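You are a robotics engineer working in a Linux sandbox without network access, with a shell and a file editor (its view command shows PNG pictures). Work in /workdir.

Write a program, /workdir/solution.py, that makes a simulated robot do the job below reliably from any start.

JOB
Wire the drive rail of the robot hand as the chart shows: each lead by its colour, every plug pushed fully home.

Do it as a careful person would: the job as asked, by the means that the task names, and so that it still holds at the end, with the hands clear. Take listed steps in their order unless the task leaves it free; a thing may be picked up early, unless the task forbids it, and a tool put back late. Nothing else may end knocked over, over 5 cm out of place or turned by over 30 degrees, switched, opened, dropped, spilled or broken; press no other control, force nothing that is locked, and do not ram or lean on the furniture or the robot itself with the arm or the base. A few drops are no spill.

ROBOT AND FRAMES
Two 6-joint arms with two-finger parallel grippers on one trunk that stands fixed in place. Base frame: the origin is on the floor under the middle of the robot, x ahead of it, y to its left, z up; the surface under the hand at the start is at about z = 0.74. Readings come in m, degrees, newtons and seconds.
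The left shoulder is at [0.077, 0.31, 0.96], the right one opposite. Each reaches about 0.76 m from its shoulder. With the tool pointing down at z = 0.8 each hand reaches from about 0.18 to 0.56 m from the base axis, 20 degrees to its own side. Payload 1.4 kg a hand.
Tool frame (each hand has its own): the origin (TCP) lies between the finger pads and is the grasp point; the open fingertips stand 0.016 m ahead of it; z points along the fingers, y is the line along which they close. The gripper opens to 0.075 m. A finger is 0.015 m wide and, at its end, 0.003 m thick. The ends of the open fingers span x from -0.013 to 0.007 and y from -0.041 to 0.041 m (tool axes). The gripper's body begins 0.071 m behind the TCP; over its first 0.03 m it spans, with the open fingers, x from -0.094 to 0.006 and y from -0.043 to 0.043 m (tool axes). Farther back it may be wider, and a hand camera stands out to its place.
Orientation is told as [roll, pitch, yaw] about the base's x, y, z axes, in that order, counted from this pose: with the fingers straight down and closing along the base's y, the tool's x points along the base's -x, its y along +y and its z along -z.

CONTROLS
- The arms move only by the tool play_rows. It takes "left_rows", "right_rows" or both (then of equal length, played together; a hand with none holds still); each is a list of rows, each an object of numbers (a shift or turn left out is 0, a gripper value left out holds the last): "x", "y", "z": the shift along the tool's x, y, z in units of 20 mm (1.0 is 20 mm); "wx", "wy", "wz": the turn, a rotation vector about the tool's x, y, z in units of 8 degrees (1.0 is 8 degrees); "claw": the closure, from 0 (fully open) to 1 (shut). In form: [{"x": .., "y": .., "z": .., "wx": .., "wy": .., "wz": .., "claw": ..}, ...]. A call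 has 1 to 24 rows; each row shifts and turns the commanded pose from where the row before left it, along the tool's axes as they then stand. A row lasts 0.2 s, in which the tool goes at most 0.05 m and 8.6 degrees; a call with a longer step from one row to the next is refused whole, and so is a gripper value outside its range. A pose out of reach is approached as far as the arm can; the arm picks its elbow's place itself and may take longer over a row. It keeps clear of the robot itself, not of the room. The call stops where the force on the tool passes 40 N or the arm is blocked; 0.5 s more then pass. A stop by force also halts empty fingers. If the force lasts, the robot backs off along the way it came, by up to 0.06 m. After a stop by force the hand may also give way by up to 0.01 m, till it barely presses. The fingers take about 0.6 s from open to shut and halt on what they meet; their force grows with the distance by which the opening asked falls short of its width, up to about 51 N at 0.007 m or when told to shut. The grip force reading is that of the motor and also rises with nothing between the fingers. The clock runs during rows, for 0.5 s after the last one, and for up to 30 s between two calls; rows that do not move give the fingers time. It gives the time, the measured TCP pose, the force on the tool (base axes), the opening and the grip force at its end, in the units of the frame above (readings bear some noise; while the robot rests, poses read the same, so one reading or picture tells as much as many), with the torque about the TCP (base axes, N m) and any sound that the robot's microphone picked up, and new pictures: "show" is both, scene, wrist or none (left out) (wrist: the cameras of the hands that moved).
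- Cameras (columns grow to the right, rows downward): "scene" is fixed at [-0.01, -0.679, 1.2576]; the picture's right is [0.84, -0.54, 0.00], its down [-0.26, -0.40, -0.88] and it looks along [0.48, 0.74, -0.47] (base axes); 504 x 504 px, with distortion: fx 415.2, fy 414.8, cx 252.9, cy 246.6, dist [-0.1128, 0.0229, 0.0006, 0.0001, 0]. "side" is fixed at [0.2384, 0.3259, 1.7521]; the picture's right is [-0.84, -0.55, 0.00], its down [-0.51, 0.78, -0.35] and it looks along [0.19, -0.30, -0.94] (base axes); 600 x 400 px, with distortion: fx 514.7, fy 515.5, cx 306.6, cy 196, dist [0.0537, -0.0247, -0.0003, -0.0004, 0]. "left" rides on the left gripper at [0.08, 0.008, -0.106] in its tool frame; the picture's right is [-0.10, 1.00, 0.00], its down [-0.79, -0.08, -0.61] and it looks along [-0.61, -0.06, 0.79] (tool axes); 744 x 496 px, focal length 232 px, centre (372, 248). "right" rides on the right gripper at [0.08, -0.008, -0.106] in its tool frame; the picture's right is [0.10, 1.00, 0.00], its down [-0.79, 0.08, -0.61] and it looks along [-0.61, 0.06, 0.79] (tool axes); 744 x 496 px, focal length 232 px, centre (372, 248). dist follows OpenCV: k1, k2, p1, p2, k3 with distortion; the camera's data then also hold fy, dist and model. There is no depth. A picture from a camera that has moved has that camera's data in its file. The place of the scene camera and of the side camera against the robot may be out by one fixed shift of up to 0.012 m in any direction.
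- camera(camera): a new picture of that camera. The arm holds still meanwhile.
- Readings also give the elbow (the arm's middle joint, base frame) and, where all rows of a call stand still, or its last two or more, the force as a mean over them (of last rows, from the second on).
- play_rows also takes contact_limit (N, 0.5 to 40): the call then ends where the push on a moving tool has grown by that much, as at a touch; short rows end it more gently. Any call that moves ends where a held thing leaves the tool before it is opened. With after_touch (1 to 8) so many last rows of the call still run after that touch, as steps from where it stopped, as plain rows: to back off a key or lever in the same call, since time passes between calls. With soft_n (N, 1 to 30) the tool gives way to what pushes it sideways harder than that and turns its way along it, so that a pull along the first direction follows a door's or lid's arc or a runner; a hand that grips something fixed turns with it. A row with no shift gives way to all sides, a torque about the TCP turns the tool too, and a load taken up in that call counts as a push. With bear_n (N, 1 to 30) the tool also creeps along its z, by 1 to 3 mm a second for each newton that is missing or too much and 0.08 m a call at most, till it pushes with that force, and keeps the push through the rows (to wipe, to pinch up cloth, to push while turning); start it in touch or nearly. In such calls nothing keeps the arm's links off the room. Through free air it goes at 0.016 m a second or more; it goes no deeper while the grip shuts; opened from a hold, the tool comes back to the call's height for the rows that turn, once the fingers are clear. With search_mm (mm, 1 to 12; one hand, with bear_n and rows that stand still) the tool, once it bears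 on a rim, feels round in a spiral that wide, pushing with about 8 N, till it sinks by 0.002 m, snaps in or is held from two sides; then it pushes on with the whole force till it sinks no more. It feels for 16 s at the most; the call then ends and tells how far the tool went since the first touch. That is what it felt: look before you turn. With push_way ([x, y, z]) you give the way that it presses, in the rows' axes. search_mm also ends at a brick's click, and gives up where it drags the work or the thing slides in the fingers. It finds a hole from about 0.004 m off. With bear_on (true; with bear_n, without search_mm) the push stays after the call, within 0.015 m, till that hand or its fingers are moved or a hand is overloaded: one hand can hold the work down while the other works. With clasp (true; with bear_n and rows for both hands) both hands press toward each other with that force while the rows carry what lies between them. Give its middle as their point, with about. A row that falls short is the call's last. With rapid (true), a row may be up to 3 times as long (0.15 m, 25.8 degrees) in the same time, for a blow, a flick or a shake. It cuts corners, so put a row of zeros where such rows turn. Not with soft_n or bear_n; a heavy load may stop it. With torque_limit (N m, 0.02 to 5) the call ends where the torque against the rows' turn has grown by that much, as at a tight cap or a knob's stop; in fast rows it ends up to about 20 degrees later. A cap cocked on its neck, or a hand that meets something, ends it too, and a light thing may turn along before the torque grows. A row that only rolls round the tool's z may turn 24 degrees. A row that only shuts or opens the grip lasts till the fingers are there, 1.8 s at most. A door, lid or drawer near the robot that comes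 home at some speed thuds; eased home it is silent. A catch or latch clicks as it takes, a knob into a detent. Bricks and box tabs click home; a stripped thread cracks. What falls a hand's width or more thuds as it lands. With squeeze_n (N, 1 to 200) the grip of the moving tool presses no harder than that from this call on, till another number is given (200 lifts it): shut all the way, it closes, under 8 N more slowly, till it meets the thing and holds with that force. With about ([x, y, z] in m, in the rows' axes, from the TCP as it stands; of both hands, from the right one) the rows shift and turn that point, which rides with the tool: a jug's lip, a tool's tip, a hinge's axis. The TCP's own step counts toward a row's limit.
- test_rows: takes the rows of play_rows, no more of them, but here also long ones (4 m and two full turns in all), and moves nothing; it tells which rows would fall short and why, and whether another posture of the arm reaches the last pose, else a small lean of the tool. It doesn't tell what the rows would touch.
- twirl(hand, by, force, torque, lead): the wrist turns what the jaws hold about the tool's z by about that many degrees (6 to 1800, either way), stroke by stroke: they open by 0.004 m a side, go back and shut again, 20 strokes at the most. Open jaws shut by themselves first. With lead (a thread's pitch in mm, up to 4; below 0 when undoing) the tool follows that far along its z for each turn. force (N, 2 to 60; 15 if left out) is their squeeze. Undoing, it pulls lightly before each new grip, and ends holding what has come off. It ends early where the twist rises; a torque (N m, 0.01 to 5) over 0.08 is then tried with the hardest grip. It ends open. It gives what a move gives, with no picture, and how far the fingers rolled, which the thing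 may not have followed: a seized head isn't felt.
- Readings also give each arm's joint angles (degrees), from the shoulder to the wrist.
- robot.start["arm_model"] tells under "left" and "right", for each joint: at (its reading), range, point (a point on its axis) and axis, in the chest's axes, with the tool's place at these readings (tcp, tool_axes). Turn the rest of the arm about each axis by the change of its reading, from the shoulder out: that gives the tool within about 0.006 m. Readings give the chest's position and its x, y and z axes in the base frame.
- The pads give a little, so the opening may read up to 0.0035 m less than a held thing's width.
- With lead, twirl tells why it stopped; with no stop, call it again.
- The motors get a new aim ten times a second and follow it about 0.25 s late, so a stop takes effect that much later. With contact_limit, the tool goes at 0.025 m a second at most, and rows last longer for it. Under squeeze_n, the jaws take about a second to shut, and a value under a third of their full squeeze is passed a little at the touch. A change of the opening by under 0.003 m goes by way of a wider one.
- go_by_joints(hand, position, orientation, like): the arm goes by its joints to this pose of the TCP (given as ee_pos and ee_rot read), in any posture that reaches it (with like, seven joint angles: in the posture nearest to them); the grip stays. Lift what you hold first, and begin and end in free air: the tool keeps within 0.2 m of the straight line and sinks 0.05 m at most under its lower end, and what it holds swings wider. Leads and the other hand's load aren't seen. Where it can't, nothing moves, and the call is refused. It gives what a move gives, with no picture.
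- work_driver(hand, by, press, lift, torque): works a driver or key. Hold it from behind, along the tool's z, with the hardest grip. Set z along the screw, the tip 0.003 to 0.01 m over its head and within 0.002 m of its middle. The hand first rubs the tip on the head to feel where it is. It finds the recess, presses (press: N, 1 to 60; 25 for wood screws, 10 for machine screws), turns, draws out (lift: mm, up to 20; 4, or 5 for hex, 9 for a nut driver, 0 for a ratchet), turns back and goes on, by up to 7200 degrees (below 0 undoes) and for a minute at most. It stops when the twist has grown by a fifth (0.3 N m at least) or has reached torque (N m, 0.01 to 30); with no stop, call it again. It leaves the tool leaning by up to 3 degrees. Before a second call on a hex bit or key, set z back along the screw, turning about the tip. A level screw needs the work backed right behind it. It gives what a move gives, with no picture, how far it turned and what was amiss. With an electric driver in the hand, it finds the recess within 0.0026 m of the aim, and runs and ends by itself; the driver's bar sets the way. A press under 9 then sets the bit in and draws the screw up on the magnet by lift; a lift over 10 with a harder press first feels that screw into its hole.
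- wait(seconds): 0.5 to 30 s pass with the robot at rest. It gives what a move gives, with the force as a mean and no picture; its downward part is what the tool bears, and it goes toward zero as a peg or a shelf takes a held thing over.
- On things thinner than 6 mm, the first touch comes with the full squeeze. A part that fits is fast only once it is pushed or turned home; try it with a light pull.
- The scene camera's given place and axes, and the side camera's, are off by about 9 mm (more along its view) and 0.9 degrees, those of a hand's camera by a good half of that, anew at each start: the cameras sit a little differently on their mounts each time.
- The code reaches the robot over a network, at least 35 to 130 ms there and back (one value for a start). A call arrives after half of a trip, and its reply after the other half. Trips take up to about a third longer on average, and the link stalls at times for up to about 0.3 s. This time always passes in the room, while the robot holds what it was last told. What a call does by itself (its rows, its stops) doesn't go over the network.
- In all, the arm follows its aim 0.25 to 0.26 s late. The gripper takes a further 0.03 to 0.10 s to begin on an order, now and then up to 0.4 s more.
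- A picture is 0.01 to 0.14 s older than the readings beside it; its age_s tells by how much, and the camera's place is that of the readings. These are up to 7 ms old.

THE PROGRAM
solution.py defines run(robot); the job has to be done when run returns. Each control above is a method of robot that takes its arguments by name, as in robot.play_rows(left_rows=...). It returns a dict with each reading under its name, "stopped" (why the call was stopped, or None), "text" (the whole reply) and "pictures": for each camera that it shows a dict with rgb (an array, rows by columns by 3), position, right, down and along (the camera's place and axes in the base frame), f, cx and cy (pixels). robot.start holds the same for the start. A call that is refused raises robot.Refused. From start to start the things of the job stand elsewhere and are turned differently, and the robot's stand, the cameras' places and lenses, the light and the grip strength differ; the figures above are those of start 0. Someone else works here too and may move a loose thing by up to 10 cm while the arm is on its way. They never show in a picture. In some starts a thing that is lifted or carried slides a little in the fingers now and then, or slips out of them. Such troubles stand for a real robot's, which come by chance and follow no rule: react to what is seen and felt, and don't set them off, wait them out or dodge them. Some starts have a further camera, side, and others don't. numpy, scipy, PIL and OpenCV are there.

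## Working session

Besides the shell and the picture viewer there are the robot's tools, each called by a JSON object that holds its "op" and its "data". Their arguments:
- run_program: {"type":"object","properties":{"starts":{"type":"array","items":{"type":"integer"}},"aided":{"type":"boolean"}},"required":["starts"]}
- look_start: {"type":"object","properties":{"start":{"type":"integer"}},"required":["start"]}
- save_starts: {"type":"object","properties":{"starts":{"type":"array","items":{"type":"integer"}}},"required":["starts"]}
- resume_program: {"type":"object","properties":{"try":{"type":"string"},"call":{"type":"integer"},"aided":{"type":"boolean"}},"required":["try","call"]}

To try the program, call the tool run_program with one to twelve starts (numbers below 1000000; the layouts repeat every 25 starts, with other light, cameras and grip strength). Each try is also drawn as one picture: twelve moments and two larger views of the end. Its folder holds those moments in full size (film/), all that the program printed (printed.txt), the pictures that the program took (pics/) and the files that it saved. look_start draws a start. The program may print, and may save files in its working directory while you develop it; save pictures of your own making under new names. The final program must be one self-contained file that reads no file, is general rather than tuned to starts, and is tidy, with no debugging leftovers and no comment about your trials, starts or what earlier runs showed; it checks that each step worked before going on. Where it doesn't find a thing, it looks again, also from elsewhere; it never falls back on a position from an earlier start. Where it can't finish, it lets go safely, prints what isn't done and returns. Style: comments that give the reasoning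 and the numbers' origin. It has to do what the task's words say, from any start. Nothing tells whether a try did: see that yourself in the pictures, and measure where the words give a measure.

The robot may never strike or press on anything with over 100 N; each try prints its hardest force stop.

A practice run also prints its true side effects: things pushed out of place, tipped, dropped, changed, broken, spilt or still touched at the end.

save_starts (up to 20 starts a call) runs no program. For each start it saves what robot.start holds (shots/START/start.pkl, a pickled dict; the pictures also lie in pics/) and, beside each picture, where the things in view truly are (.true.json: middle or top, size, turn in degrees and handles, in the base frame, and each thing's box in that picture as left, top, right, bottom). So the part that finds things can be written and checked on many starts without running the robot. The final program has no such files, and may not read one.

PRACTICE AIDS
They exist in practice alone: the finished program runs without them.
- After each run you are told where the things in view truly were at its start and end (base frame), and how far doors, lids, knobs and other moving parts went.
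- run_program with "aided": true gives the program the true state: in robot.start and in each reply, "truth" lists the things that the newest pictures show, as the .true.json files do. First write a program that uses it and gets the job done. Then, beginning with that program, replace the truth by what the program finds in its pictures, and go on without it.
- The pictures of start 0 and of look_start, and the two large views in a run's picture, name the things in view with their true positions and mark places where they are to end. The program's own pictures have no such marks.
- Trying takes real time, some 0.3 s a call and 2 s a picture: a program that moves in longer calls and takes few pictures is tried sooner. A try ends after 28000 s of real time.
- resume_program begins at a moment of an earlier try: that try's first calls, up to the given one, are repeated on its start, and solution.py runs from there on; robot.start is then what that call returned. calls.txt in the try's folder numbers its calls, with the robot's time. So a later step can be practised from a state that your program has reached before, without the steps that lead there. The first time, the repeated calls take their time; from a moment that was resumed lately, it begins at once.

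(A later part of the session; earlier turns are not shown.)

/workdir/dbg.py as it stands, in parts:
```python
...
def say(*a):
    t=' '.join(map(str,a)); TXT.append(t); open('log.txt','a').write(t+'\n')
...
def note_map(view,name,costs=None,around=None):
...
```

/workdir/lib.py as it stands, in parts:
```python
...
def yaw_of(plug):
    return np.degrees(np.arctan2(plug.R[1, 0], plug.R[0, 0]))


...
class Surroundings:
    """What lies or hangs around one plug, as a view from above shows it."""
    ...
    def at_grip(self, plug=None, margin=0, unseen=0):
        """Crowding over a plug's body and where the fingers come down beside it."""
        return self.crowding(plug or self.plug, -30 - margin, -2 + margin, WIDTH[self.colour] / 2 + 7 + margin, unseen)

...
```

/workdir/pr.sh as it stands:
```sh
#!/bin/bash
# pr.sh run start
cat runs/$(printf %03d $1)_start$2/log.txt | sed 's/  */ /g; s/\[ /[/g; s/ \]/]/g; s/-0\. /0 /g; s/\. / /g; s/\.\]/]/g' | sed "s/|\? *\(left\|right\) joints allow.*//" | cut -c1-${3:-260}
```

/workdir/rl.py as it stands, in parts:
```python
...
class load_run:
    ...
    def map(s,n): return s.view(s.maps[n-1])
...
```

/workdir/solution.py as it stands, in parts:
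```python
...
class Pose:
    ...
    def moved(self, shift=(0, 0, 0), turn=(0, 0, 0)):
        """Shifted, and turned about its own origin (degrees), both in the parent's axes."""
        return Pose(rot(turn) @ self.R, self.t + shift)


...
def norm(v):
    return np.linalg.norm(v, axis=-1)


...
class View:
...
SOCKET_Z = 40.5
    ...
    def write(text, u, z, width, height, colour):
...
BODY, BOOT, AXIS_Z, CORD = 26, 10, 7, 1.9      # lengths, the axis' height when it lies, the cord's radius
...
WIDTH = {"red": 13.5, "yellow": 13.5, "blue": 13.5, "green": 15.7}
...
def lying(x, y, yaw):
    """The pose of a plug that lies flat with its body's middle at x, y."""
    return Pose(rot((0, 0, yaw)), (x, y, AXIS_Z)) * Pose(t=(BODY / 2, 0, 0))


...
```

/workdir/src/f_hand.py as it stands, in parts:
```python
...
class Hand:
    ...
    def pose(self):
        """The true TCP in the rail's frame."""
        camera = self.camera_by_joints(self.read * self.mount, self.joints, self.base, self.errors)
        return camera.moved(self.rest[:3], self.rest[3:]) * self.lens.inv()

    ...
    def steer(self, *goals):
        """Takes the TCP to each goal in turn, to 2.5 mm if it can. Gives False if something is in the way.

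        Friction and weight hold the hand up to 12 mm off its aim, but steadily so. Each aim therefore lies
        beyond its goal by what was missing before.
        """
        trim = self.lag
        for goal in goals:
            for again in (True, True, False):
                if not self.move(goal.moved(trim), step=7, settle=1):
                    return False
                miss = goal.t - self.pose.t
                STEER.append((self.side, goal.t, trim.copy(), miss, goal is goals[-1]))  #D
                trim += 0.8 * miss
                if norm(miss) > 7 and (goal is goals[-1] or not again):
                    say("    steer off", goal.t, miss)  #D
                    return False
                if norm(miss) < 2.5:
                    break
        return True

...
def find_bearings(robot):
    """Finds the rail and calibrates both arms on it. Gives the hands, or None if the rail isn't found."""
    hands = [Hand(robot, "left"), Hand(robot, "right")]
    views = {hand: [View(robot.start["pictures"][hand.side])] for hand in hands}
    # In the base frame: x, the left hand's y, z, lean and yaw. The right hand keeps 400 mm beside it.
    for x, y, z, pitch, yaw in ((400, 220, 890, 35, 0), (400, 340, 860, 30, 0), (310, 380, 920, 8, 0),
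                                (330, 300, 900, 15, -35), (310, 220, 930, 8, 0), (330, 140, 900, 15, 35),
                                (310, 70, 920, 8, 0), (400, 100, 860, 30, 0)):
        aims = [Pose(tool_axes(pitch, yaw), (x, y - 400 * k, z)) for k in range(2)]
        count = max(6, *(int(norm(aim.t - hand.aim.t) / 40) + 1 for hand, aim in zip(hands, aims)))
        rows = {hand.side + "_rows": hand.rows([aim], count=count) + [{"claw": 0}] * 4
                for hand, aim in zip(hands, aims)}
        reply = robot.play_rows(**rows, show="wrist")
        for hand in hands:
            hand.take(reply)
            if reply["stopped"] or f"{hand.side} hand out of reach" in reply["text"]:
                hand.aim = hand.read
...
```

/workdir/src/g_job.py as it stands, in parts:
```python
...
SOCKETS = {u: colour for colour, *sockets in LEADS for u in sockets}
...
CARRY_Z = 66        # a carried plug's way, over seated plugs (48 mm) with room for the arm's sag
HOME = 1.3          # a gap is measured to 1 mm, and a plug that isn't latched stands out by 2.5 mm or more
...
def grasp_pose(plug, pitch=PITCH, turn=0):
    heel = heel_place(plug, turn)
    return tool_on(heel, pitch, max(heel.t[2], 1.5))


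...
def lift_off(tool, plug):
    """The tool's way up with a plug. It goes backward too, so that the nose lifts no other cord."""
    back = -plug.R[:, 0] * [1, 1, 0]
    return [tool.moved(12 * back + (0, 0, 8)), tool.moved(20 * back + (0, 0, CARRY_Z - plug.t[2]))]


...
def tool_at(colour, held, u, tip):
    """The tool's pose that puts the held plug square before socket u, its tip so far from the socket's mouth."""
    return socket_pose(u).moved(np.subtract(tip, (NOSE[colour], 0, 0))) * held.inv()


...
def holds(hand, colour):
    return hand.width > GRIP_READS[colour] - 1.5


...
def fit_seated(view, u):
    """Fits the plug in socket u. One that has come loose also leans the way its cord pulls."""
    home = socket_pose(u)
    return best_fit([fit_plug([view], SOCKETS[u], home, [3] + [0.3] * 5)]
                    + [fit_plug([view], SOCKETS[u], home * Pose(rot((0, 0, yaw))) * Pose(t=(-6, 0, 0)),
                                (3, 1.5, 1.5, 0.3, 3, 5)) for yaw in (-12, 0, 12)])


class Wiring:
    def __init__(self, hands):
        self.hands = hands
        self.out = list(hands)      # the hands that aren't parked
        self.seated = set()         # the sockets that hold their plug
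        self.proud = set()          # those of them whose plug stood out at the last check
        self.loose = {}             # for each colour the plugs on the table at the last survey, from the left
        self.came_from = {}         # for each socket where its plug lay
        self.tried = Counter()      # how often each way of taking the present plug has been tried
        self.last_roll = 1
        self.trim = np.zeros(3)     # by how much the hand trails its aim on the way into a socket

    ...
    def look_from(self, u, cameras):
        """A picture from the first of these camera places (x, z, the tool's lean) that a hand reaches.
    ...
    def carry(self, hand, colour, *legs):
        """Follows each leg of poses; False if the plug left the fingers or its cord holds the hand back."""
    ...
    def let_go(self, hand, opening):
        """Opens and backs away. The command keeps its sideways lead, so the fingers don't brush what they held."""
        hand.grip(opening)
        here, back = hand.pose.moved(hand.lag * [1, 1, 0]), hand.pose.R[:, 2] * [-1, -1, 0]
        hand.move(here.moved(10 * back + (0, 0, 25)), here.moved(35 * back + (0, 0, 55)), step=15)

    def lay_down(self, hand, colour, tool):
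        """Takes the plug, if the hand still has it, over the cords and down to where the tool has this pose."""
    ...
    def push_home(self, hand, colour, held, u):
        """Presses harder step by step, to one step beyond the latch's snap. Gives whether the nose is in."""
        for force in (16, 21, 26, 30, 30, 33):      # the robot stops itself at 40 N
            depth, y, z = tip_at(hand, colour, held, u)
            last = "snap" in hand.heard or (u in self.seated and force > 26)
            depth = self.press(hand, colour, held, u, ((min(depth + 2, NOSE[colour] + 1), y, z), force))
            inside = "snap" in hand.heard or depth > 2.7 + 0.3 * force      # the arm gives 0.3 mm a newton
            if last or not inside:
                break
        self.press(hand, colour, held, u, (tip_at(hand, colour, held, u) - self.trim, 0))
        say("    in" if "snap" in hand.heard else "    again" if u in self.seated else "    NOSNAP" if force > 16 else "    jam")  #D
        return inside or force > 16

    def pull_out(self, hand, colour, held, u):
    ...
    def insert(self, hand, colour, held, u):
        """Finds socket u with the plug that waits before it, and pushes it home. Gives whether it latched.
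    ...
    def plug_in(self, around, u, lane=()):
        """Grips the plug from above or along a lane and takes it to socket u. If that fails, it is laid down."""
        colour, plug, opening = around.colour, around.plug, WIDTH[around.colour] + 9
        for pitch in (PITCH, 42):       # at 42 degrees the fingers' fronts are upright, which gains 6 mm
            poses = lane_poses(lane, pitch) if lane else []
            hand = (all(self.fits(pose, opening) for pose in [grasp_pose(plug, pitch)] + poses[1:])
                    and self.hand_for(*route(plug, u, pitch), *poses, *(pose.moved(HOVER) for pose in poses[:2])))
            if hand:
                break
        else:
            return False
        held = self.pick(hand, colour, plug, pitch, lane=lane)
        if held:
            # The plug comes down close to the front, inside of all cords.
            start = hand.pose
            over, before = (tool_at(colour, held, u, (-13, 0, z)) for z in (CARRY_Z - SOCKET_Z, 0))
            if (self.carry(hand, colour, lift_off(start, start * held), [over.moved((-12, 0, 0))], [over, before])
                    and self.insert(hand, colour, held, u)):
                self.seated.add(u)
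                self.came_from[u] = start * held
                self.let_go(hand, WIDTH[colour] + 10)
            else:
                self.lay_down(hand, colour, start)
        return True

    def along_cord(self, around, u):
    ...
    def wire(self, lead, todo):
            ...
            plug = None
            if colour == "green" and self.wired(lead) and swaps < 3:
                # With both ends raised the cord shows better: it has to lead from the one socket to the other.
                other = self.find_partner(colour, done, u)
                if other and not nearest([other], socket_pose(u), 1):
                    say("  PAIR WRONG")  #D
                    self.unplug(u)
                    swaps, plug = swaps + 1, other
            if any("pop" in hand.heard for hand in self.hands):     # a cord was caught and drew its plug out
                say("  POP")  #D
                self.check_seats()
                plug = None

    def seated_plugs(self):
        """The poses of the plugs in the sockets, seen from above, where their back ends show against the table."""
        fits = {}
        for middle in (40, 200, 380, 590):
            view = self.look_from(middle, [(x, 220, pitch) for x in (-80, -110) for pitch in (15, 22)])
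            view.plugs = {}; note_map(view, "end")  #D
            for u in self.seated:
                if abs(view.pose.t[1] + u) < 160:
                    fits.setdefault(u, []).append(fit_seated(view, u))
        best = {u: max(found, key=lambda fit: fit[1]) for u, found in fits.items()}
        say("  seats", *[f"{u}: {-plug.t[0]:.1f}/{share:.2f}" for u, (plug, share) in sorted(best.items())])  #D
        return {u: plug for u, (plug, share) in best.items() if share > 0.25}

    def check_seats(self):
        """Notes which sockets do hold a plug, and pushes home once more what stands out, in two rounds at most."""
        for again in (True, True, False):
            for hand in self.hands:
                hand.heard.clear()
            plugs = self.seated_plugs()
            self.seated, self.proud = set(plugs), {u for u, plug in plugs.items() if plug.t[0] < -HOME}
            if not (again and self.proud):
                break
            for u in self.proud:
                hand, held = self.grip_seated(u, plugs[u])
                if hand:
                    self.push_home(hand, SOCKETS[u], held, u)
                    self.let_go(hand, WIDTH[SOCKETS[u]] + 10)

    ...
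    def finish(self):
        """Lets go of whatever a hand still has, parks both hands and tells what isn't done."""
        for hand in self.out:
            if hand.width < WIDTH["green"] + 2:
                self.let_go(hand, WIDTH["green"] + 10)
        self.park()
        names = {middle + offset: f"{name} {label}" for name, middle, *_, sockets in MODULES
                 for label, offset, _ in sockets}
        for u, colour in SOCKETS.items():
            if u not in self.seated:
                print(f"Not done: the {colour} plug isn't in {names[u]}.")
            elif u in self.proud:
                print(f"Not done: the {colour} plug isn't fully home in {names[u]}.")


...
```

```bash
cd /workdir && python - <<'E'
def sub(f,a,b,n=1):
    s=open(f).read(); assert s.count(a)==n,(f,a,s.count(a)); open(f,'w').write(s.replace(a,b))
f='src/g_job.py'
s=open(f).read()
a=s.index('    def seated_plugs(self):'); b=s.index('    def check_seats(self):')
s=s[:a]+'''    def seated_plugs(self):
        """The poses of the plugs in the sockets, seen from above, where their back ends show against the table."""
        def look(u):
            view = self.look_from(u, [(x, 220, pitch) for x in (-80, -110) for pitch in (15, 22)])
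            view.plugs = {}; note_map(view, "end")  #D
            return view

        views, plugs = [look(u) for u in (40, 200, 380, 590)], {}
        for u in SOCKETS:
            plug, share = max((fit_seated(view, u) for view in views if abs(view.pose.t[1] + u) < 160),
                              key=lambda fit: fit[1], default=(None, 0))
            if u in self.seated and share > 0.45 and plug.t[0] > -HOME:
                plugs[u] = plug
            elif u in self.seated or share > 0.45:
                # In doubt, two looks 100 mm apart have to agree; they don't on a plug that lies on the table.
                (a, share_a), (b, share_b) = (fit_seated(look(u + aside), u) for aside in (-50, 50))
                say(f"  doubt {u} {share:.2f}", plug and plug.t, a.t, f"{share_a:.2f}", b.t, f"{share_b:.2f}")  #D
                if min(share_a, share_b) > 0.2 and norm(a.t - b.t) < 5:
                    plugs[u] = a if share_a > share_b else b
            if u in plugs: plugs[u].share = share  #D
        say("  seats", *[f"{u}: {-plug.t[0]:.1f}/{plug.share:.2f}" for u, plug in sorted(plugs.items())])  #D
        return plugs

'''+s[b:]
open(f,'w').write(s)
sub(f,'''            for hand in self.hands:
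                hand.heard.clear()
            plugs''','''            self.mislaid = False
            for hand in self.hands:
                hand.heard.clear()
            plugs''')
sub(f,'''        self.loose = {}     ''','''        self.mislaid = False        # whether a plug left the fingers at a socket, and may be stuck in it
        self.loose = {}     ''')
sub(f,'''            if any("pop" in hand.heard for hand in self.hands):     # a cord was caught and drew its plug out
''','''            if self.mislaid or any("pop" in hand.heard for hand in self.hands):     # a caught cord draws its plug
''')
sub(f,'''            start = hand.pose
            over, before = (tool_at(colour, held, u, (-13, 0, z)) for z in (CARRY_Z - SOCKET_Z, 0))
            if (self.carry(hand, colour, lift_off(start, start * held), [over.moved((-12, 0, 0))], [over, before])
                    and self.insert(hand, colour, held, u)):
                self.seated.add(u)
                self.came_from[u] = start * held
                self.let_go(hand, WIDTH[colour] + 10)
            else:
                self.lay_down(hand, colour, start)
''','''            start = hand.pose
            self.came_from[u] = start * held
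            over, before = (tool_at(colour, held, u, (-13, 0, z)) for z in (CARRY_Z - SOCKET_Z, 0))
            if self.carry(hand, colour, lift_off(start, start * held), [over.moved((-12, 0, 0))], [over, before]):
                if self.insert(hand, colour, held, u):
                    self.seated.add(u)
                    self.let_go(hand, WIDTH[colour] + 10)
                    return True
                self.mislaid = not holds(hand, colour)
            self.lay_down(hand, colour, start)
''')
sub(f,'''            inside = "snap" in hand.heard or depth > 2.7 + 0.3 * force      # the arm gives 0.3 mm a newton
            if last or not inside:
                break
''','''            inside = depth > 7.5        # caught on the socket's rim it reads up to 6.3 mm, as the arm gives
            if last or not inside:
                break
''')
sub(f,'''        return inside or force > 16
''','''        return inside
''')
sub(f,'''        for hand in self.out:
            if hand.width < WIDTH["green"] + 2:
                self.let_go(hand, WIDTH["green"] + 10)
''','''        for hand in self.out:
            if hand.width < WIDTH["green"] + 2:
                x, y, _ = hand.pose.t
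                if x < -BODY - 20:      # not at a socket
                    self.lay_down(hand, "red", grasp_pose(lying(-100, y, 0)))
                else:
                    self.let_go(hand, WIDTH["green"] + 10)
''')
# second round of looks for the rail
f='src/f_hand.py'
sub(f,'''    for x, y, z, pitch, yaw in ((400, 220, 890, 35, 0), (400, 340, 860, 30, 0), (310, 380, 920, 8, 0),
                                (330, 300, 900, 15, -35), (310, 220, 930, 8, 0), (330, 140, 900, 15, 35),
                                (310, 70, 920, 8, 0), (400, 100, 860, 30, 0)):
''','''    places = [(400, 220, 890, 35, 0), (400, 340, 860, 30, 0), (310, 380, 920, 8, 0), (330, 300, 900, 15, -35),
              (310, 220, 930, 8, 0), (330, 140, 900, 15, 35), (310, 70, 920, 8, 0), (400, 100, 860, 30, 0)]
    spares = [(x, y, z, pitch, 0) for x, z, pitch in ((340, 900, 35), (390, 920, 20)) for y in (80, 220, 360)]
    for k, (x, y, z, pitch, yaw) in enumerate(places + spares):
        if k >= len(places) and min(len(hand.sightings) for hand in hands) >= 5:
            break
''')
E
cat > tr.sh <<'E'
#!/bin/bash
# tr.sh run start : terse story of a try
./pr.sh $1 $2 500 | python -c "
import sys,re
out=[]
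for l in sys.stdin:
    l=l.strip()
    if not l: continue
    if l.startswith('=='): out.append('\n'+re.sub(r'[(),\']','',l[3:])+':')
    elif m:=re.match(r'(m\d+) (\w+) (\d+) crowd (\S+) (\S+) (\[.*?\]) \[\S+ \S+ (\S+)\]',l): out.append(f'{m[1]}:{m[3]} c{float(m[4]):.2f} {[round(float(x)) for x in m[6][1:-1].split()[:2]]} y{float(m[7]):.0f}'.replace(', ',','))
    elif m:=re.match(r'(m\d+) gone',l): out.append(m[1]+'GONE')
    elif m:=re.match(r'\d+ \w (d\d+) pinch.*way \[(\S+) (\S+) .* w (\S+)',l): out.append(f'{m[1]}pinch({float(m[2]):.0f},{float(m[3]):.0f}){\"\" if float(m[4])>1 else \"EMPTY\"};')
    elif m:=re.match(r'\d+ \w (d\d+) hover.*share (\S+)',l):
        if float(m[2])<.35: out.append(m[1]+'HOVERBAD;')
    elif m:=re.match(r'\d+ \w (d\d+) shut.*share (\S+) heel \S+ covered (\S+) ahead (\S+) high (\S+) w (\S+)',l):
        s,c,a,h,w=map(float,m.groups()[1:])
        if s<.4 or c>.05 or not -4.5<a<3 or h>3 or min(abs(w-15),abs(w-12.3))>=1 or abs(w-13.3)<.5: out.append(f'{m[1]}shut(s{s} c{c} a{a:.0f} h{h:.0f} w{w});')
    elif 'slid!' in l: out.append(l.split()[2]+'SLID')
    elif l=='way along_cord': out.append('(along)')
    elif l.startswith('steer off'): out.append('OFF'+l[l.rindex('['):])
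    elif l.split()[0] in ('in','miss','jam','NOSNAP','again','STOP','turn','tip','blind','POP','DROP','Traceback'): out.append({'in':'IN |'}.get(l.split()[0],l.split()[0]))
    elif l.split()[0] in ('unsure','PAIR','doubt','FORCED'): out.append(l)
    elif l.startswith('seats'): out.append('\n'+' '.join(f'{u}:{g}/{s}' for u,g,s in re.findall(r'(\d+): (\S+)/(\S+)',l) if float(g)>0.5 or float(s)<.45)+f' ({l.count(\":\")} seats)')
print(' '.join(out))
"
E
./build.sh dbg.py && python undef.py solution.py && cp solution.py sol_v5.py && grep -h "cal " runs/017_start44/log.txt | cut -c1-20 | tr '\n' ';'
```

```text
undefined {}
cal left 42 ;cal right 54 ;cal left 28 ;cal right 49 ;cal left 35 ;cal right 36 ;cal left 18 ;cal right 35 ;cal left 46 ;cal right 31 ;cal left 26 ;cal right 35 ;cal left 36 ;cal right 40 ;cal left 44 ;cal right 41 ;
```

```bash
cd /workdir && cat > m37.py <<'E'
from rl import *
import re
for st in (44,38,48,43):
  V=load_run(17,st); out=[]
  for n,r in enumerate(V.maps,1):
    m=re.match(r'(\w+) (\d+) crowd (\S+)',r['name'])
    if not m or float(m[3])<0.015: continue
    v=V.map(n); c=m[1]
    best=min((Surroundings(v,c,p) for p in v.plugs[c]),key=lambda a:abs(a.at_grip()-float(m[3])))
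    lane=best.lane()
    out.append(f"m{n} c{best.at_grip():.2f} "+(f"s{norm((lane[0].t-best.plug((-22,0,0)))[:2]):.0f}/{yaw_of(lane[0])-yaw_of(best.plug):.0f}" if lane else 'none'))
  print(st,'; '.join(out))
E
python m37.py
```

```text
44 m12 c0.02 s23/1; m24 c0.02 s36/-4; m26 c0.02 s36/-0; m42 c0.07 s36/-20; m67 c0.04 s25/-0; m69 c0.05 s25/-0; m71 c0.04 s25/-0; m73 c0.04 s31/-0; m75 c0.03 s31/2; m77 c0.04 s25/-0; m79 c0.02 s37/-0; m106 c0.02 s67/-3; m108 c0.02 none; m110 c0.03 s67/-5; m112 c0.03 none
38 m83 c0.02 s25/0; m89 c0.23 none; m93 c0.11 none; m97 c0.11 none; m101 c0.08 none
48 m67 c0.02 s25/0; m76 c0.02 s24/-0; m78 c0.02 s25/-3; m80 c0.02 s25/-0; m95 c0.03 s25/0; m97 c0.03 s26/0; m99 c0.03 s26/0; m101 c0.02 s26/-2; m103 c0.03 s26/-4
43 m55 c0.14 s25/0
```

{"op": "run_program", "data": {"starts": [44,38,48,41,62,67]}}

```text
start 44: the program ran to its end; ended at 854 s after 575 calls; force stops 0; side effects: none; picture: runs/018_start44/film.png
truly, at the start (base frame, m): red lead middle [0.278, 0.206, 0.743]; red plug middle [0.371, 0.266, 0.748], turned -69.0 degrees; red plug middle [0.385, 0.22, 0.747], turned -66.0 degrees; yellow lead middle [0.368, 0.22, 0.743]; yellow plug middle [0.471, 0.218, 0.747], turned -104.0 degrees; yellow plug middle [0.46, 0.172, 0.747], turned -104.0 degrees; blue lead middle [0.401, -0.044, 0.744]; blue plug middle [0.477, 0.026, 0.747], turned -59.0 degrees; blue plug middle [0.489, -0.016, 0.747], turned -56.0 degrees; green lead middle [0.396, -0.106, 0.745]; green plug middle [0.475, -0.077, 0.747], turned -88.0 degrees; green plug middle [0.486, -0.116, 0.747], turned -83.0 degrees; green lead middle [0.344, -0.197, 0.743]; green plug middle [0.416, -0.145, 0.747], turned -70.0 degrees;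 green plug middle [0.432, -0.19, 0.747], turned -70.0 degrees; green lead middle [0.308, -0.309, 0.743]
truly, at the end (base frame, m): red lead middle [0.443, 0.177, 0.762]; red plug middle [0.532, 0.285, 0.78], turned -90.0 degrees; red plug middle [0.532, 0.069, 0.78], turned -91.0 degrees; yellow lead middle [0.445, 0.118, 0.762]; yellow plug middle [0.534, 0.207, 0.78], turned -90.0 degrees; yellow plug middle [0.534, 0.031, 0.78], turned -90.0 degrees; blue lead middle [0.448, 0.051, 0.762]; blue plug middle [0.534, 0.134, 0.78], turned -90.0 degrees; blue plug middle [0.534, -0.007, 0.78], turned -90.0 degrees; green lead middle [0.457, -0.048, 0.771]; green plug middle [0.533, -0.045, 0.78], turned -90.0 degrees; green plug middle [0.533, -0.102, 0.78], turned -90.0 degrees; green lead middle [0.449, -0.169, 0.771]; green plug middle [0.533, -0.142, 0.78], turned -90.0 degrees; green plug middle [0.533, -0.196, 0.781], turned -90.0 degrees; green lead middle [0.449, -0.263, 0.772]
seated 14 real 1579 way along=1

start 38: the program ran to its end; ended at 1081 s after 720 calls; force stops 1, the hardest at 40 N; side effects: none; picture: runs/018_start38/film.png
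truly, at the start (base frame, m): red lead middle [0.289, 0.21, 0.745]; red plug middle [0.341, 0.303, 0.747], turned 156.0 degrees; red plug middle [0.37, 0.268, 0.748], turned 115.0 degrees; yellow lead middle [0.315, 0.242, 0.745]; yellow plug middle [0.415, 0.214, 0.747], turned -120.0 degrees; yellow plug middle [0.391, 0.173, 0.747], turned -118.0 degrees; blue lead middle [0.354, 0.099, 0.743]; blue plug middle [0.451, 0.113, 0.747], turned -96.0 degrees; blue plug middle [0.446, 0.065, 0.747], turned -96.0 degrees; green lead middle [0.274, 0.024, 0.743]; green plug middle [0.362, 0.026, 0.747], turned -105.0 degrees; green plug middle [0.35, -0.02, 0.747], turned -105.0 degrees; green lead middle [0.309, -0.139, 0.743]; green plug middle [0.393, -0.113, 0.747], turned -89.0 degrees; green plug middle [0.394, -0.161, 0.747], turned -88.0 degrees; green lead middle [0.287, -0.221, 0.743]
truly, at the end (base frame, m): red lead middle [0.393, 0.227, 0.762]; red plug middle [0.481, 0.335, 0.781], turned -90.0 degrees; red plug middle [0.481, 0.12, 0.781], turned -91.0 degrees; yellow lead middle [0.394, 0.168, 0.765]; yellow plug middle [0.484, 0.257, 0.78], turned -90.0 degrees; yellow plug middle [0.484, 0.081, 0.78], turned -91.0 degrees; blue lead middle [0.396, 0.113, 0.762]; blue plug middle [0.484, 0.184, 0.78], turned -90.0 degrees; blue plug middle [0.484, 0.043, 0.78], turned -90.0 degrees; green lead middle [0.399, -0.024, 0.772]; green plug middle [0.483, 0.005, 0.781], turned -90.0 degrees; green plug middle [0.483, -0.052, 0.781], turned -90.0 degrees; green lead middle [0.399, -0.119, 0.771]; green plug middle [0.483, -0.092, 0.78], turned -90.0 degrees; green plug middle [0.483, -0.146, 0.78], turned -90.0 degrees; green lead middle [0.398, -0.213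, 0.771]
seated 14 real 1887 NOSNAP=2 STOP=1 turn=1 way along=1

start 48: the program ran to its end; ended at 1747 s after 1271 calls; force stops 2, the hardest at 47 N; side effects: none; picture: runs/018_start48/film.png
truly, at the start (base frame, m): red lead middle [0.299, 0.268, 0.743]; red plug middle [0.407, 0.26, 0.747], turned -107.0 degrees; red plug middle [0.393, 0.214, 0.747], turned -107.0 degrees; yellow lead middle [0.301, 0.106, 0.743]; yellow plug middle [0.405, 0.112, 0.747], turned -100.0 degrees; yellow plug middle [0.397, 0.065, 0.747], turned -100.0 degrees; blue lead middle [0.334, -0.088, 0.744]; blue plug middle [0.42, -0.04, 0.747], turned -75.0 degrees; blue plug middle [0.432, -0.086, 0.747], turned -75.0 degrees; green lead middle [0.282, -0.133, 0.743]; green plug middle [0.361, -0.093, 0.747], turned -78.0 degrees; green plug middle [0.37, -0.141, 0.747], turned -79.0 degrees; green lead middle [0.275, -0.23, 0.743]; green plug middle [0.362, -0.214, 0.747], turned -95.0 degrees; green plug middle [0.357, -0.262, 0.747], turned -95.0 degrees; green lead middle [0.259, -0.368, 0.743]
truly, at the end (base frame, m): red lead middle [0.392, 0.127, 0.763]; red plug middle [0.481, 0.235, 0.781], turned -90.0 degrees; red plug middle [0.482, 0.019, 0.78], turned -91.0 degrees; yellow lead middle [0.395, 0.07, 0.762]; yellow plug middle [0.484, 0.157, 0.78], turned -90.0 degrees; yellow plug middle [0.484, -0.019, 0.78], turned -91.0 degrees; blue lead middle [0.394, 0.014, 0.766]; blue plug middle [0.484, 0.084, 0.78], turned -89.0 degrees; blue plug middle [0.484, -0.057, 0.78], turned -90.0 degrees; green lead middle [0.399, -0.123, 0.771]; green plug middle [0.483, -0.095, 0.78], turned -90.0 degrees; green plug middle [0.483, -0.152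, 0.781], turned -91.0 degrees; green lead middle [0.398, -0.218, 0.771]; green plug middle [0.482, -0.192, 0.78], turned -91.0 degrees; green plug middle [0.482, -0.246, 0.781], turned -90.0 degrees; green lead middle [0.398, -0.313, 0.772]
seated 14 real 2768 miss=2 NOSNAP=7 STOP=3 pinch:=2 turn=5 way along=6 steer off=4

start 41: the program ran to its end; ended at 817 s after 553 calls; force stops 0; side effects: none; picture: runs/018_start41/film.png
truly, at the start (base frame, m): red lead middle [0.381, 0.412, 0.743]; red plug middle [0.487, 0.439, 0.747], turned -89.0 degrees; red plug middle [0.488, 0.391, 0.747], turned -89.0 degrees; yellow lead middle [0.327, 0.316, 0.743]; yellow plug middle [0.43, 0.326, 0.747], turned -98.0 degrees; yellow plug middle [0.423, 0.278, 0.747], turned -98.0 degrees; blue lead middle [0.384, 0.146, 0.743]; blue plug middle [0.445, 0.218, 0.747], turned -60.0 degrees; blue plug middle [0.481, 0.18, 0.747], turned -58.0 degrees; green lead middle [0.382, 0.117, 0.747]; green plug middle [0.468, 0.083, 0.747], turned -126.0 degrees; green plug middle [0.436, 0.053, 0.747], turned -119.0 degrees; green lead middle [0.408, -0.029, 0.743]; green plug middle [0.496, -0.016, 0.747], turned -98.0 degrees; green plug middle [0.489, -0.064, 0.747], turned -98.0 degrees; green lead middle [0.364, -0.146, 0.743]
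truly, at the end (base frame, m): red lead middle [0.442, 0.327, 0.763]; red plug middle [0.532, 0.435, 0.78], turned -89.0 degrees; red plug middle [0.531, 0.219, 0.781], turned -91.0 degrees; yellow lead middle [0.445, 0.268, 0.762]; yellow plug middle [0.534, 0.357, 0.78], turned -89.0 degrees; yellow plug middle [0.534, 0.181, 0.78], turned -90.0 degrees; blue lead middle [0.446, 0.213, 0.762]; blue plug middle [0.534, 0.284, 0.78], turned -90.0 degrees; blue plug middle [0.534, 0.143, 0.78], turned -90.0 degrees; green lead middle [0.449, 0.077, 0.771]; green plug middle [0.533, 0.105, 0.78], turned -90.0 degrees; green plug middle [0.533, 0.048, 0.78], turned -90.0 degrees; green lead middle [0.449, -0.019, 0.77]; green plug middle [0.533, 0.008, 0.78], turned -90.0 degrees; green plug middle [0.533, -0.046, 0.78], turned -90.0 degrees; green lead middle [0.449, -0.113, 0.77]
seated 14 real 1389

start 62: the program ran to its end; ended at 3188 s after 2028 calls; force stops 2, the hardest at 42 N; side effects: none; picture: runs/018_start62/film.png
truly, at the start (base frame, m): red lead middle [0.381, 0.311, 0.743]; red plug middle [0.486, 0.282, 0.747], turned -118.0 degrees; red plug middle [0.463, 0.239, 0.747], turned -118.0 degrees; yellow lead middle [0.371, 0.112, 0.744]; yellow plug middle [0.443, 0.188, 0.747], turned -56.0 degrees; yellow plug middle [0.465, 0.152, 0.747], turned -55.0 degrees; blue lead middle [0.341, 0.046, 0.744]; blue plug middle [0.436, 0.058, 0.747], turned -98.0 degrees; blue plug middle [0.437, 0.012, 0.747], turned -95.0 degrees; green lead middle [0.408, -0.053, 0.743]; green plug middle [0.497, -0.054, 0.747], turned -106.0 degrees; green plug middle [0.483, -0.1, 0.747], turned -106.0 degrees; green lead middle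 [0.307, -0.181, 0.746]; green plug middle [0.389, -0.138, 0.747], turned -75.0 degrees; green plug middle [0.389, -0.177, 0.747], turned -70.0 degrees; green lead middle [0.331, -0.239, 0.745]
truly, at the end (base frame, m): red lead middle [0.441, 0.177, 0.766]; red plug middle [0.532, 0.285, 0.78], turned -89.0 degrees; red plug middle [0.532, 0.069, 0.78], turned -90.0 degrees; yellow lead middle [0.463, 0.119, 0.763]; yellow plug middle [0.533, 0.207, 0.78], turned 90.0 degrees; yellow plug middle [0.534, 0.031, 0.78], turned 89.0 degrees; blue lead middle [0.454, 0.075, 0.758]; blue plug middle [0.533, 0.134, 0.78], turned -90.0 degrees; blue plug middle [0.533, -0.007, 0.78], turned -91.0 degrees; green lead middle [0.45, -0.068, 0.767]; green plug middle [0.533, -0.045, 0.78], turned -89.0 degrees; green plug middle [0.533, -0.102, 0.78], turned -90.0 degrees; green lead middle [0.479, -0.204, 0.771]; green plug middle [0.533, -0.143, 0.78], turned -89.0 degrees; green plug middle [0.533, -0.195, 0.78], turned -93.0 degrees; green lead middle [0.476, -0.288, 0.766]
Not done: the green plug isn't in DRIVE 2 OUT.
Not done: the green plug isn't in DRIVE 3 IN.
Not done: the green plug isn't in DRIVE 4 IN.
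seated 11 real 5104 miss=32 STOP=11 pinch:=14 turn=9 unsure=3 slid!=1 tip=2 blind=1 way along=5 steer off=9

start 67: the program ran to its end; ended at 7126 s after 17014 calls; force stops 6, the hardest at 90 N; side effects: none; picture: runs/018_start67/film.png
truly, at the start (base frame, m): red lead middle [0.376, 0.325, 0.743]; red plug middle [0.484, 0.335, 0.747], turned -98.0 degrees; red plug middle [0.478, 0.287, 0.747], turned -98.0 degrees; yellow lead middle [0.354, 0.211, 0.743]; yellow plug middle [0.457, 0.221, 0.747], turned -98.0 degrees; yellow plug middle [0.451, 0.174, 0.747], turned -98.0 degrees; blue lead middle [0.375, 0.016, 0.743]; blue plug middle [0.469, 0.046, 0.747], turned -87.0 degrees; blue plug middle [0.472, -0.002, 0.747], turned -87.0 degrees; green lead middle [0.406, -0.082, 0.743]; green plug middle [0.486, -0.043, 0.747], turned -80.0 degrees; green plug middle [0.494, -0.09, 0.747], turned -80.0 degrees; green lead middle [0.32, -0.199, 0.743]; green plug middle [0.396, -0.154, 0.747], turned -75.0 degrees; green plug middle [0.408, -0.2, 0.747], turned -75.0 degrees; green lead middle [0.402, -0.241, 0.743]
truly, at the end (base frame, m): red lead middle [0.417, 0.333, 0.752]; red plug middle [0.531, 0.286, 0.78], turned -91.0 degrees; red plug middle [0.446, 0.255, 0.747], turned -121.0 degrees; yellow lead middle [0.444, 0.121, 0.762]; yellow plug middle [0.534, 0.207, 0.78], turned -90.0 degrees; yellow plug middle [0.534, 0.032, 0.78], turned -92.0 degrees; blue lead middle [0.446, 0.06, 0.761]; blue plug middle [0.534, 0.134, 0.78], turned -89.0 degrees; blue plug middle [0.534, -0.007, 0.78], turned -90.0 degrees; green lead middle [0.406, -0.082, 0.743]; green plug middle [0.486, -0.043, 0.747], turned -80.0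 degrees; green plug middle [0.494, -0.09, 0.747], turned -80.0 degrees; green lead middle [0.32, -0.199, 0.743]; green plug middle [0.396, -0.154, 0.747], turned -75.0 degrees; green plug middle [0.408, -0.2, 0.747], turned -75.0 degrees; green lead middle [0.402, -0.241, 0.743]
Not done: the red plug isn't in HAND CONTROLLER POWER.
Not done: the green plug isn't in HAND CONTROLLER BUS.
Not done: the green plug isn't in DRIVE 1 IN.
Not done: the green plug isn't in DRIVE 1 OUT.
Not done: the green plug isn't in DRIVE 2 IN.
Not done: the green plug isn't in DRIVE 2 OUT.
Not done: the green plug isn't in DRIVE 3 IN.
Not done: the green plug isn't in DRIVE 3 OUT.
Not done: the green plug isn't in DRIVE 4 IN.
seated 5 real 15559 STOP=30 pinch:=6 turn=13 gone=2 blind=16 way along=17 steer off=5
```

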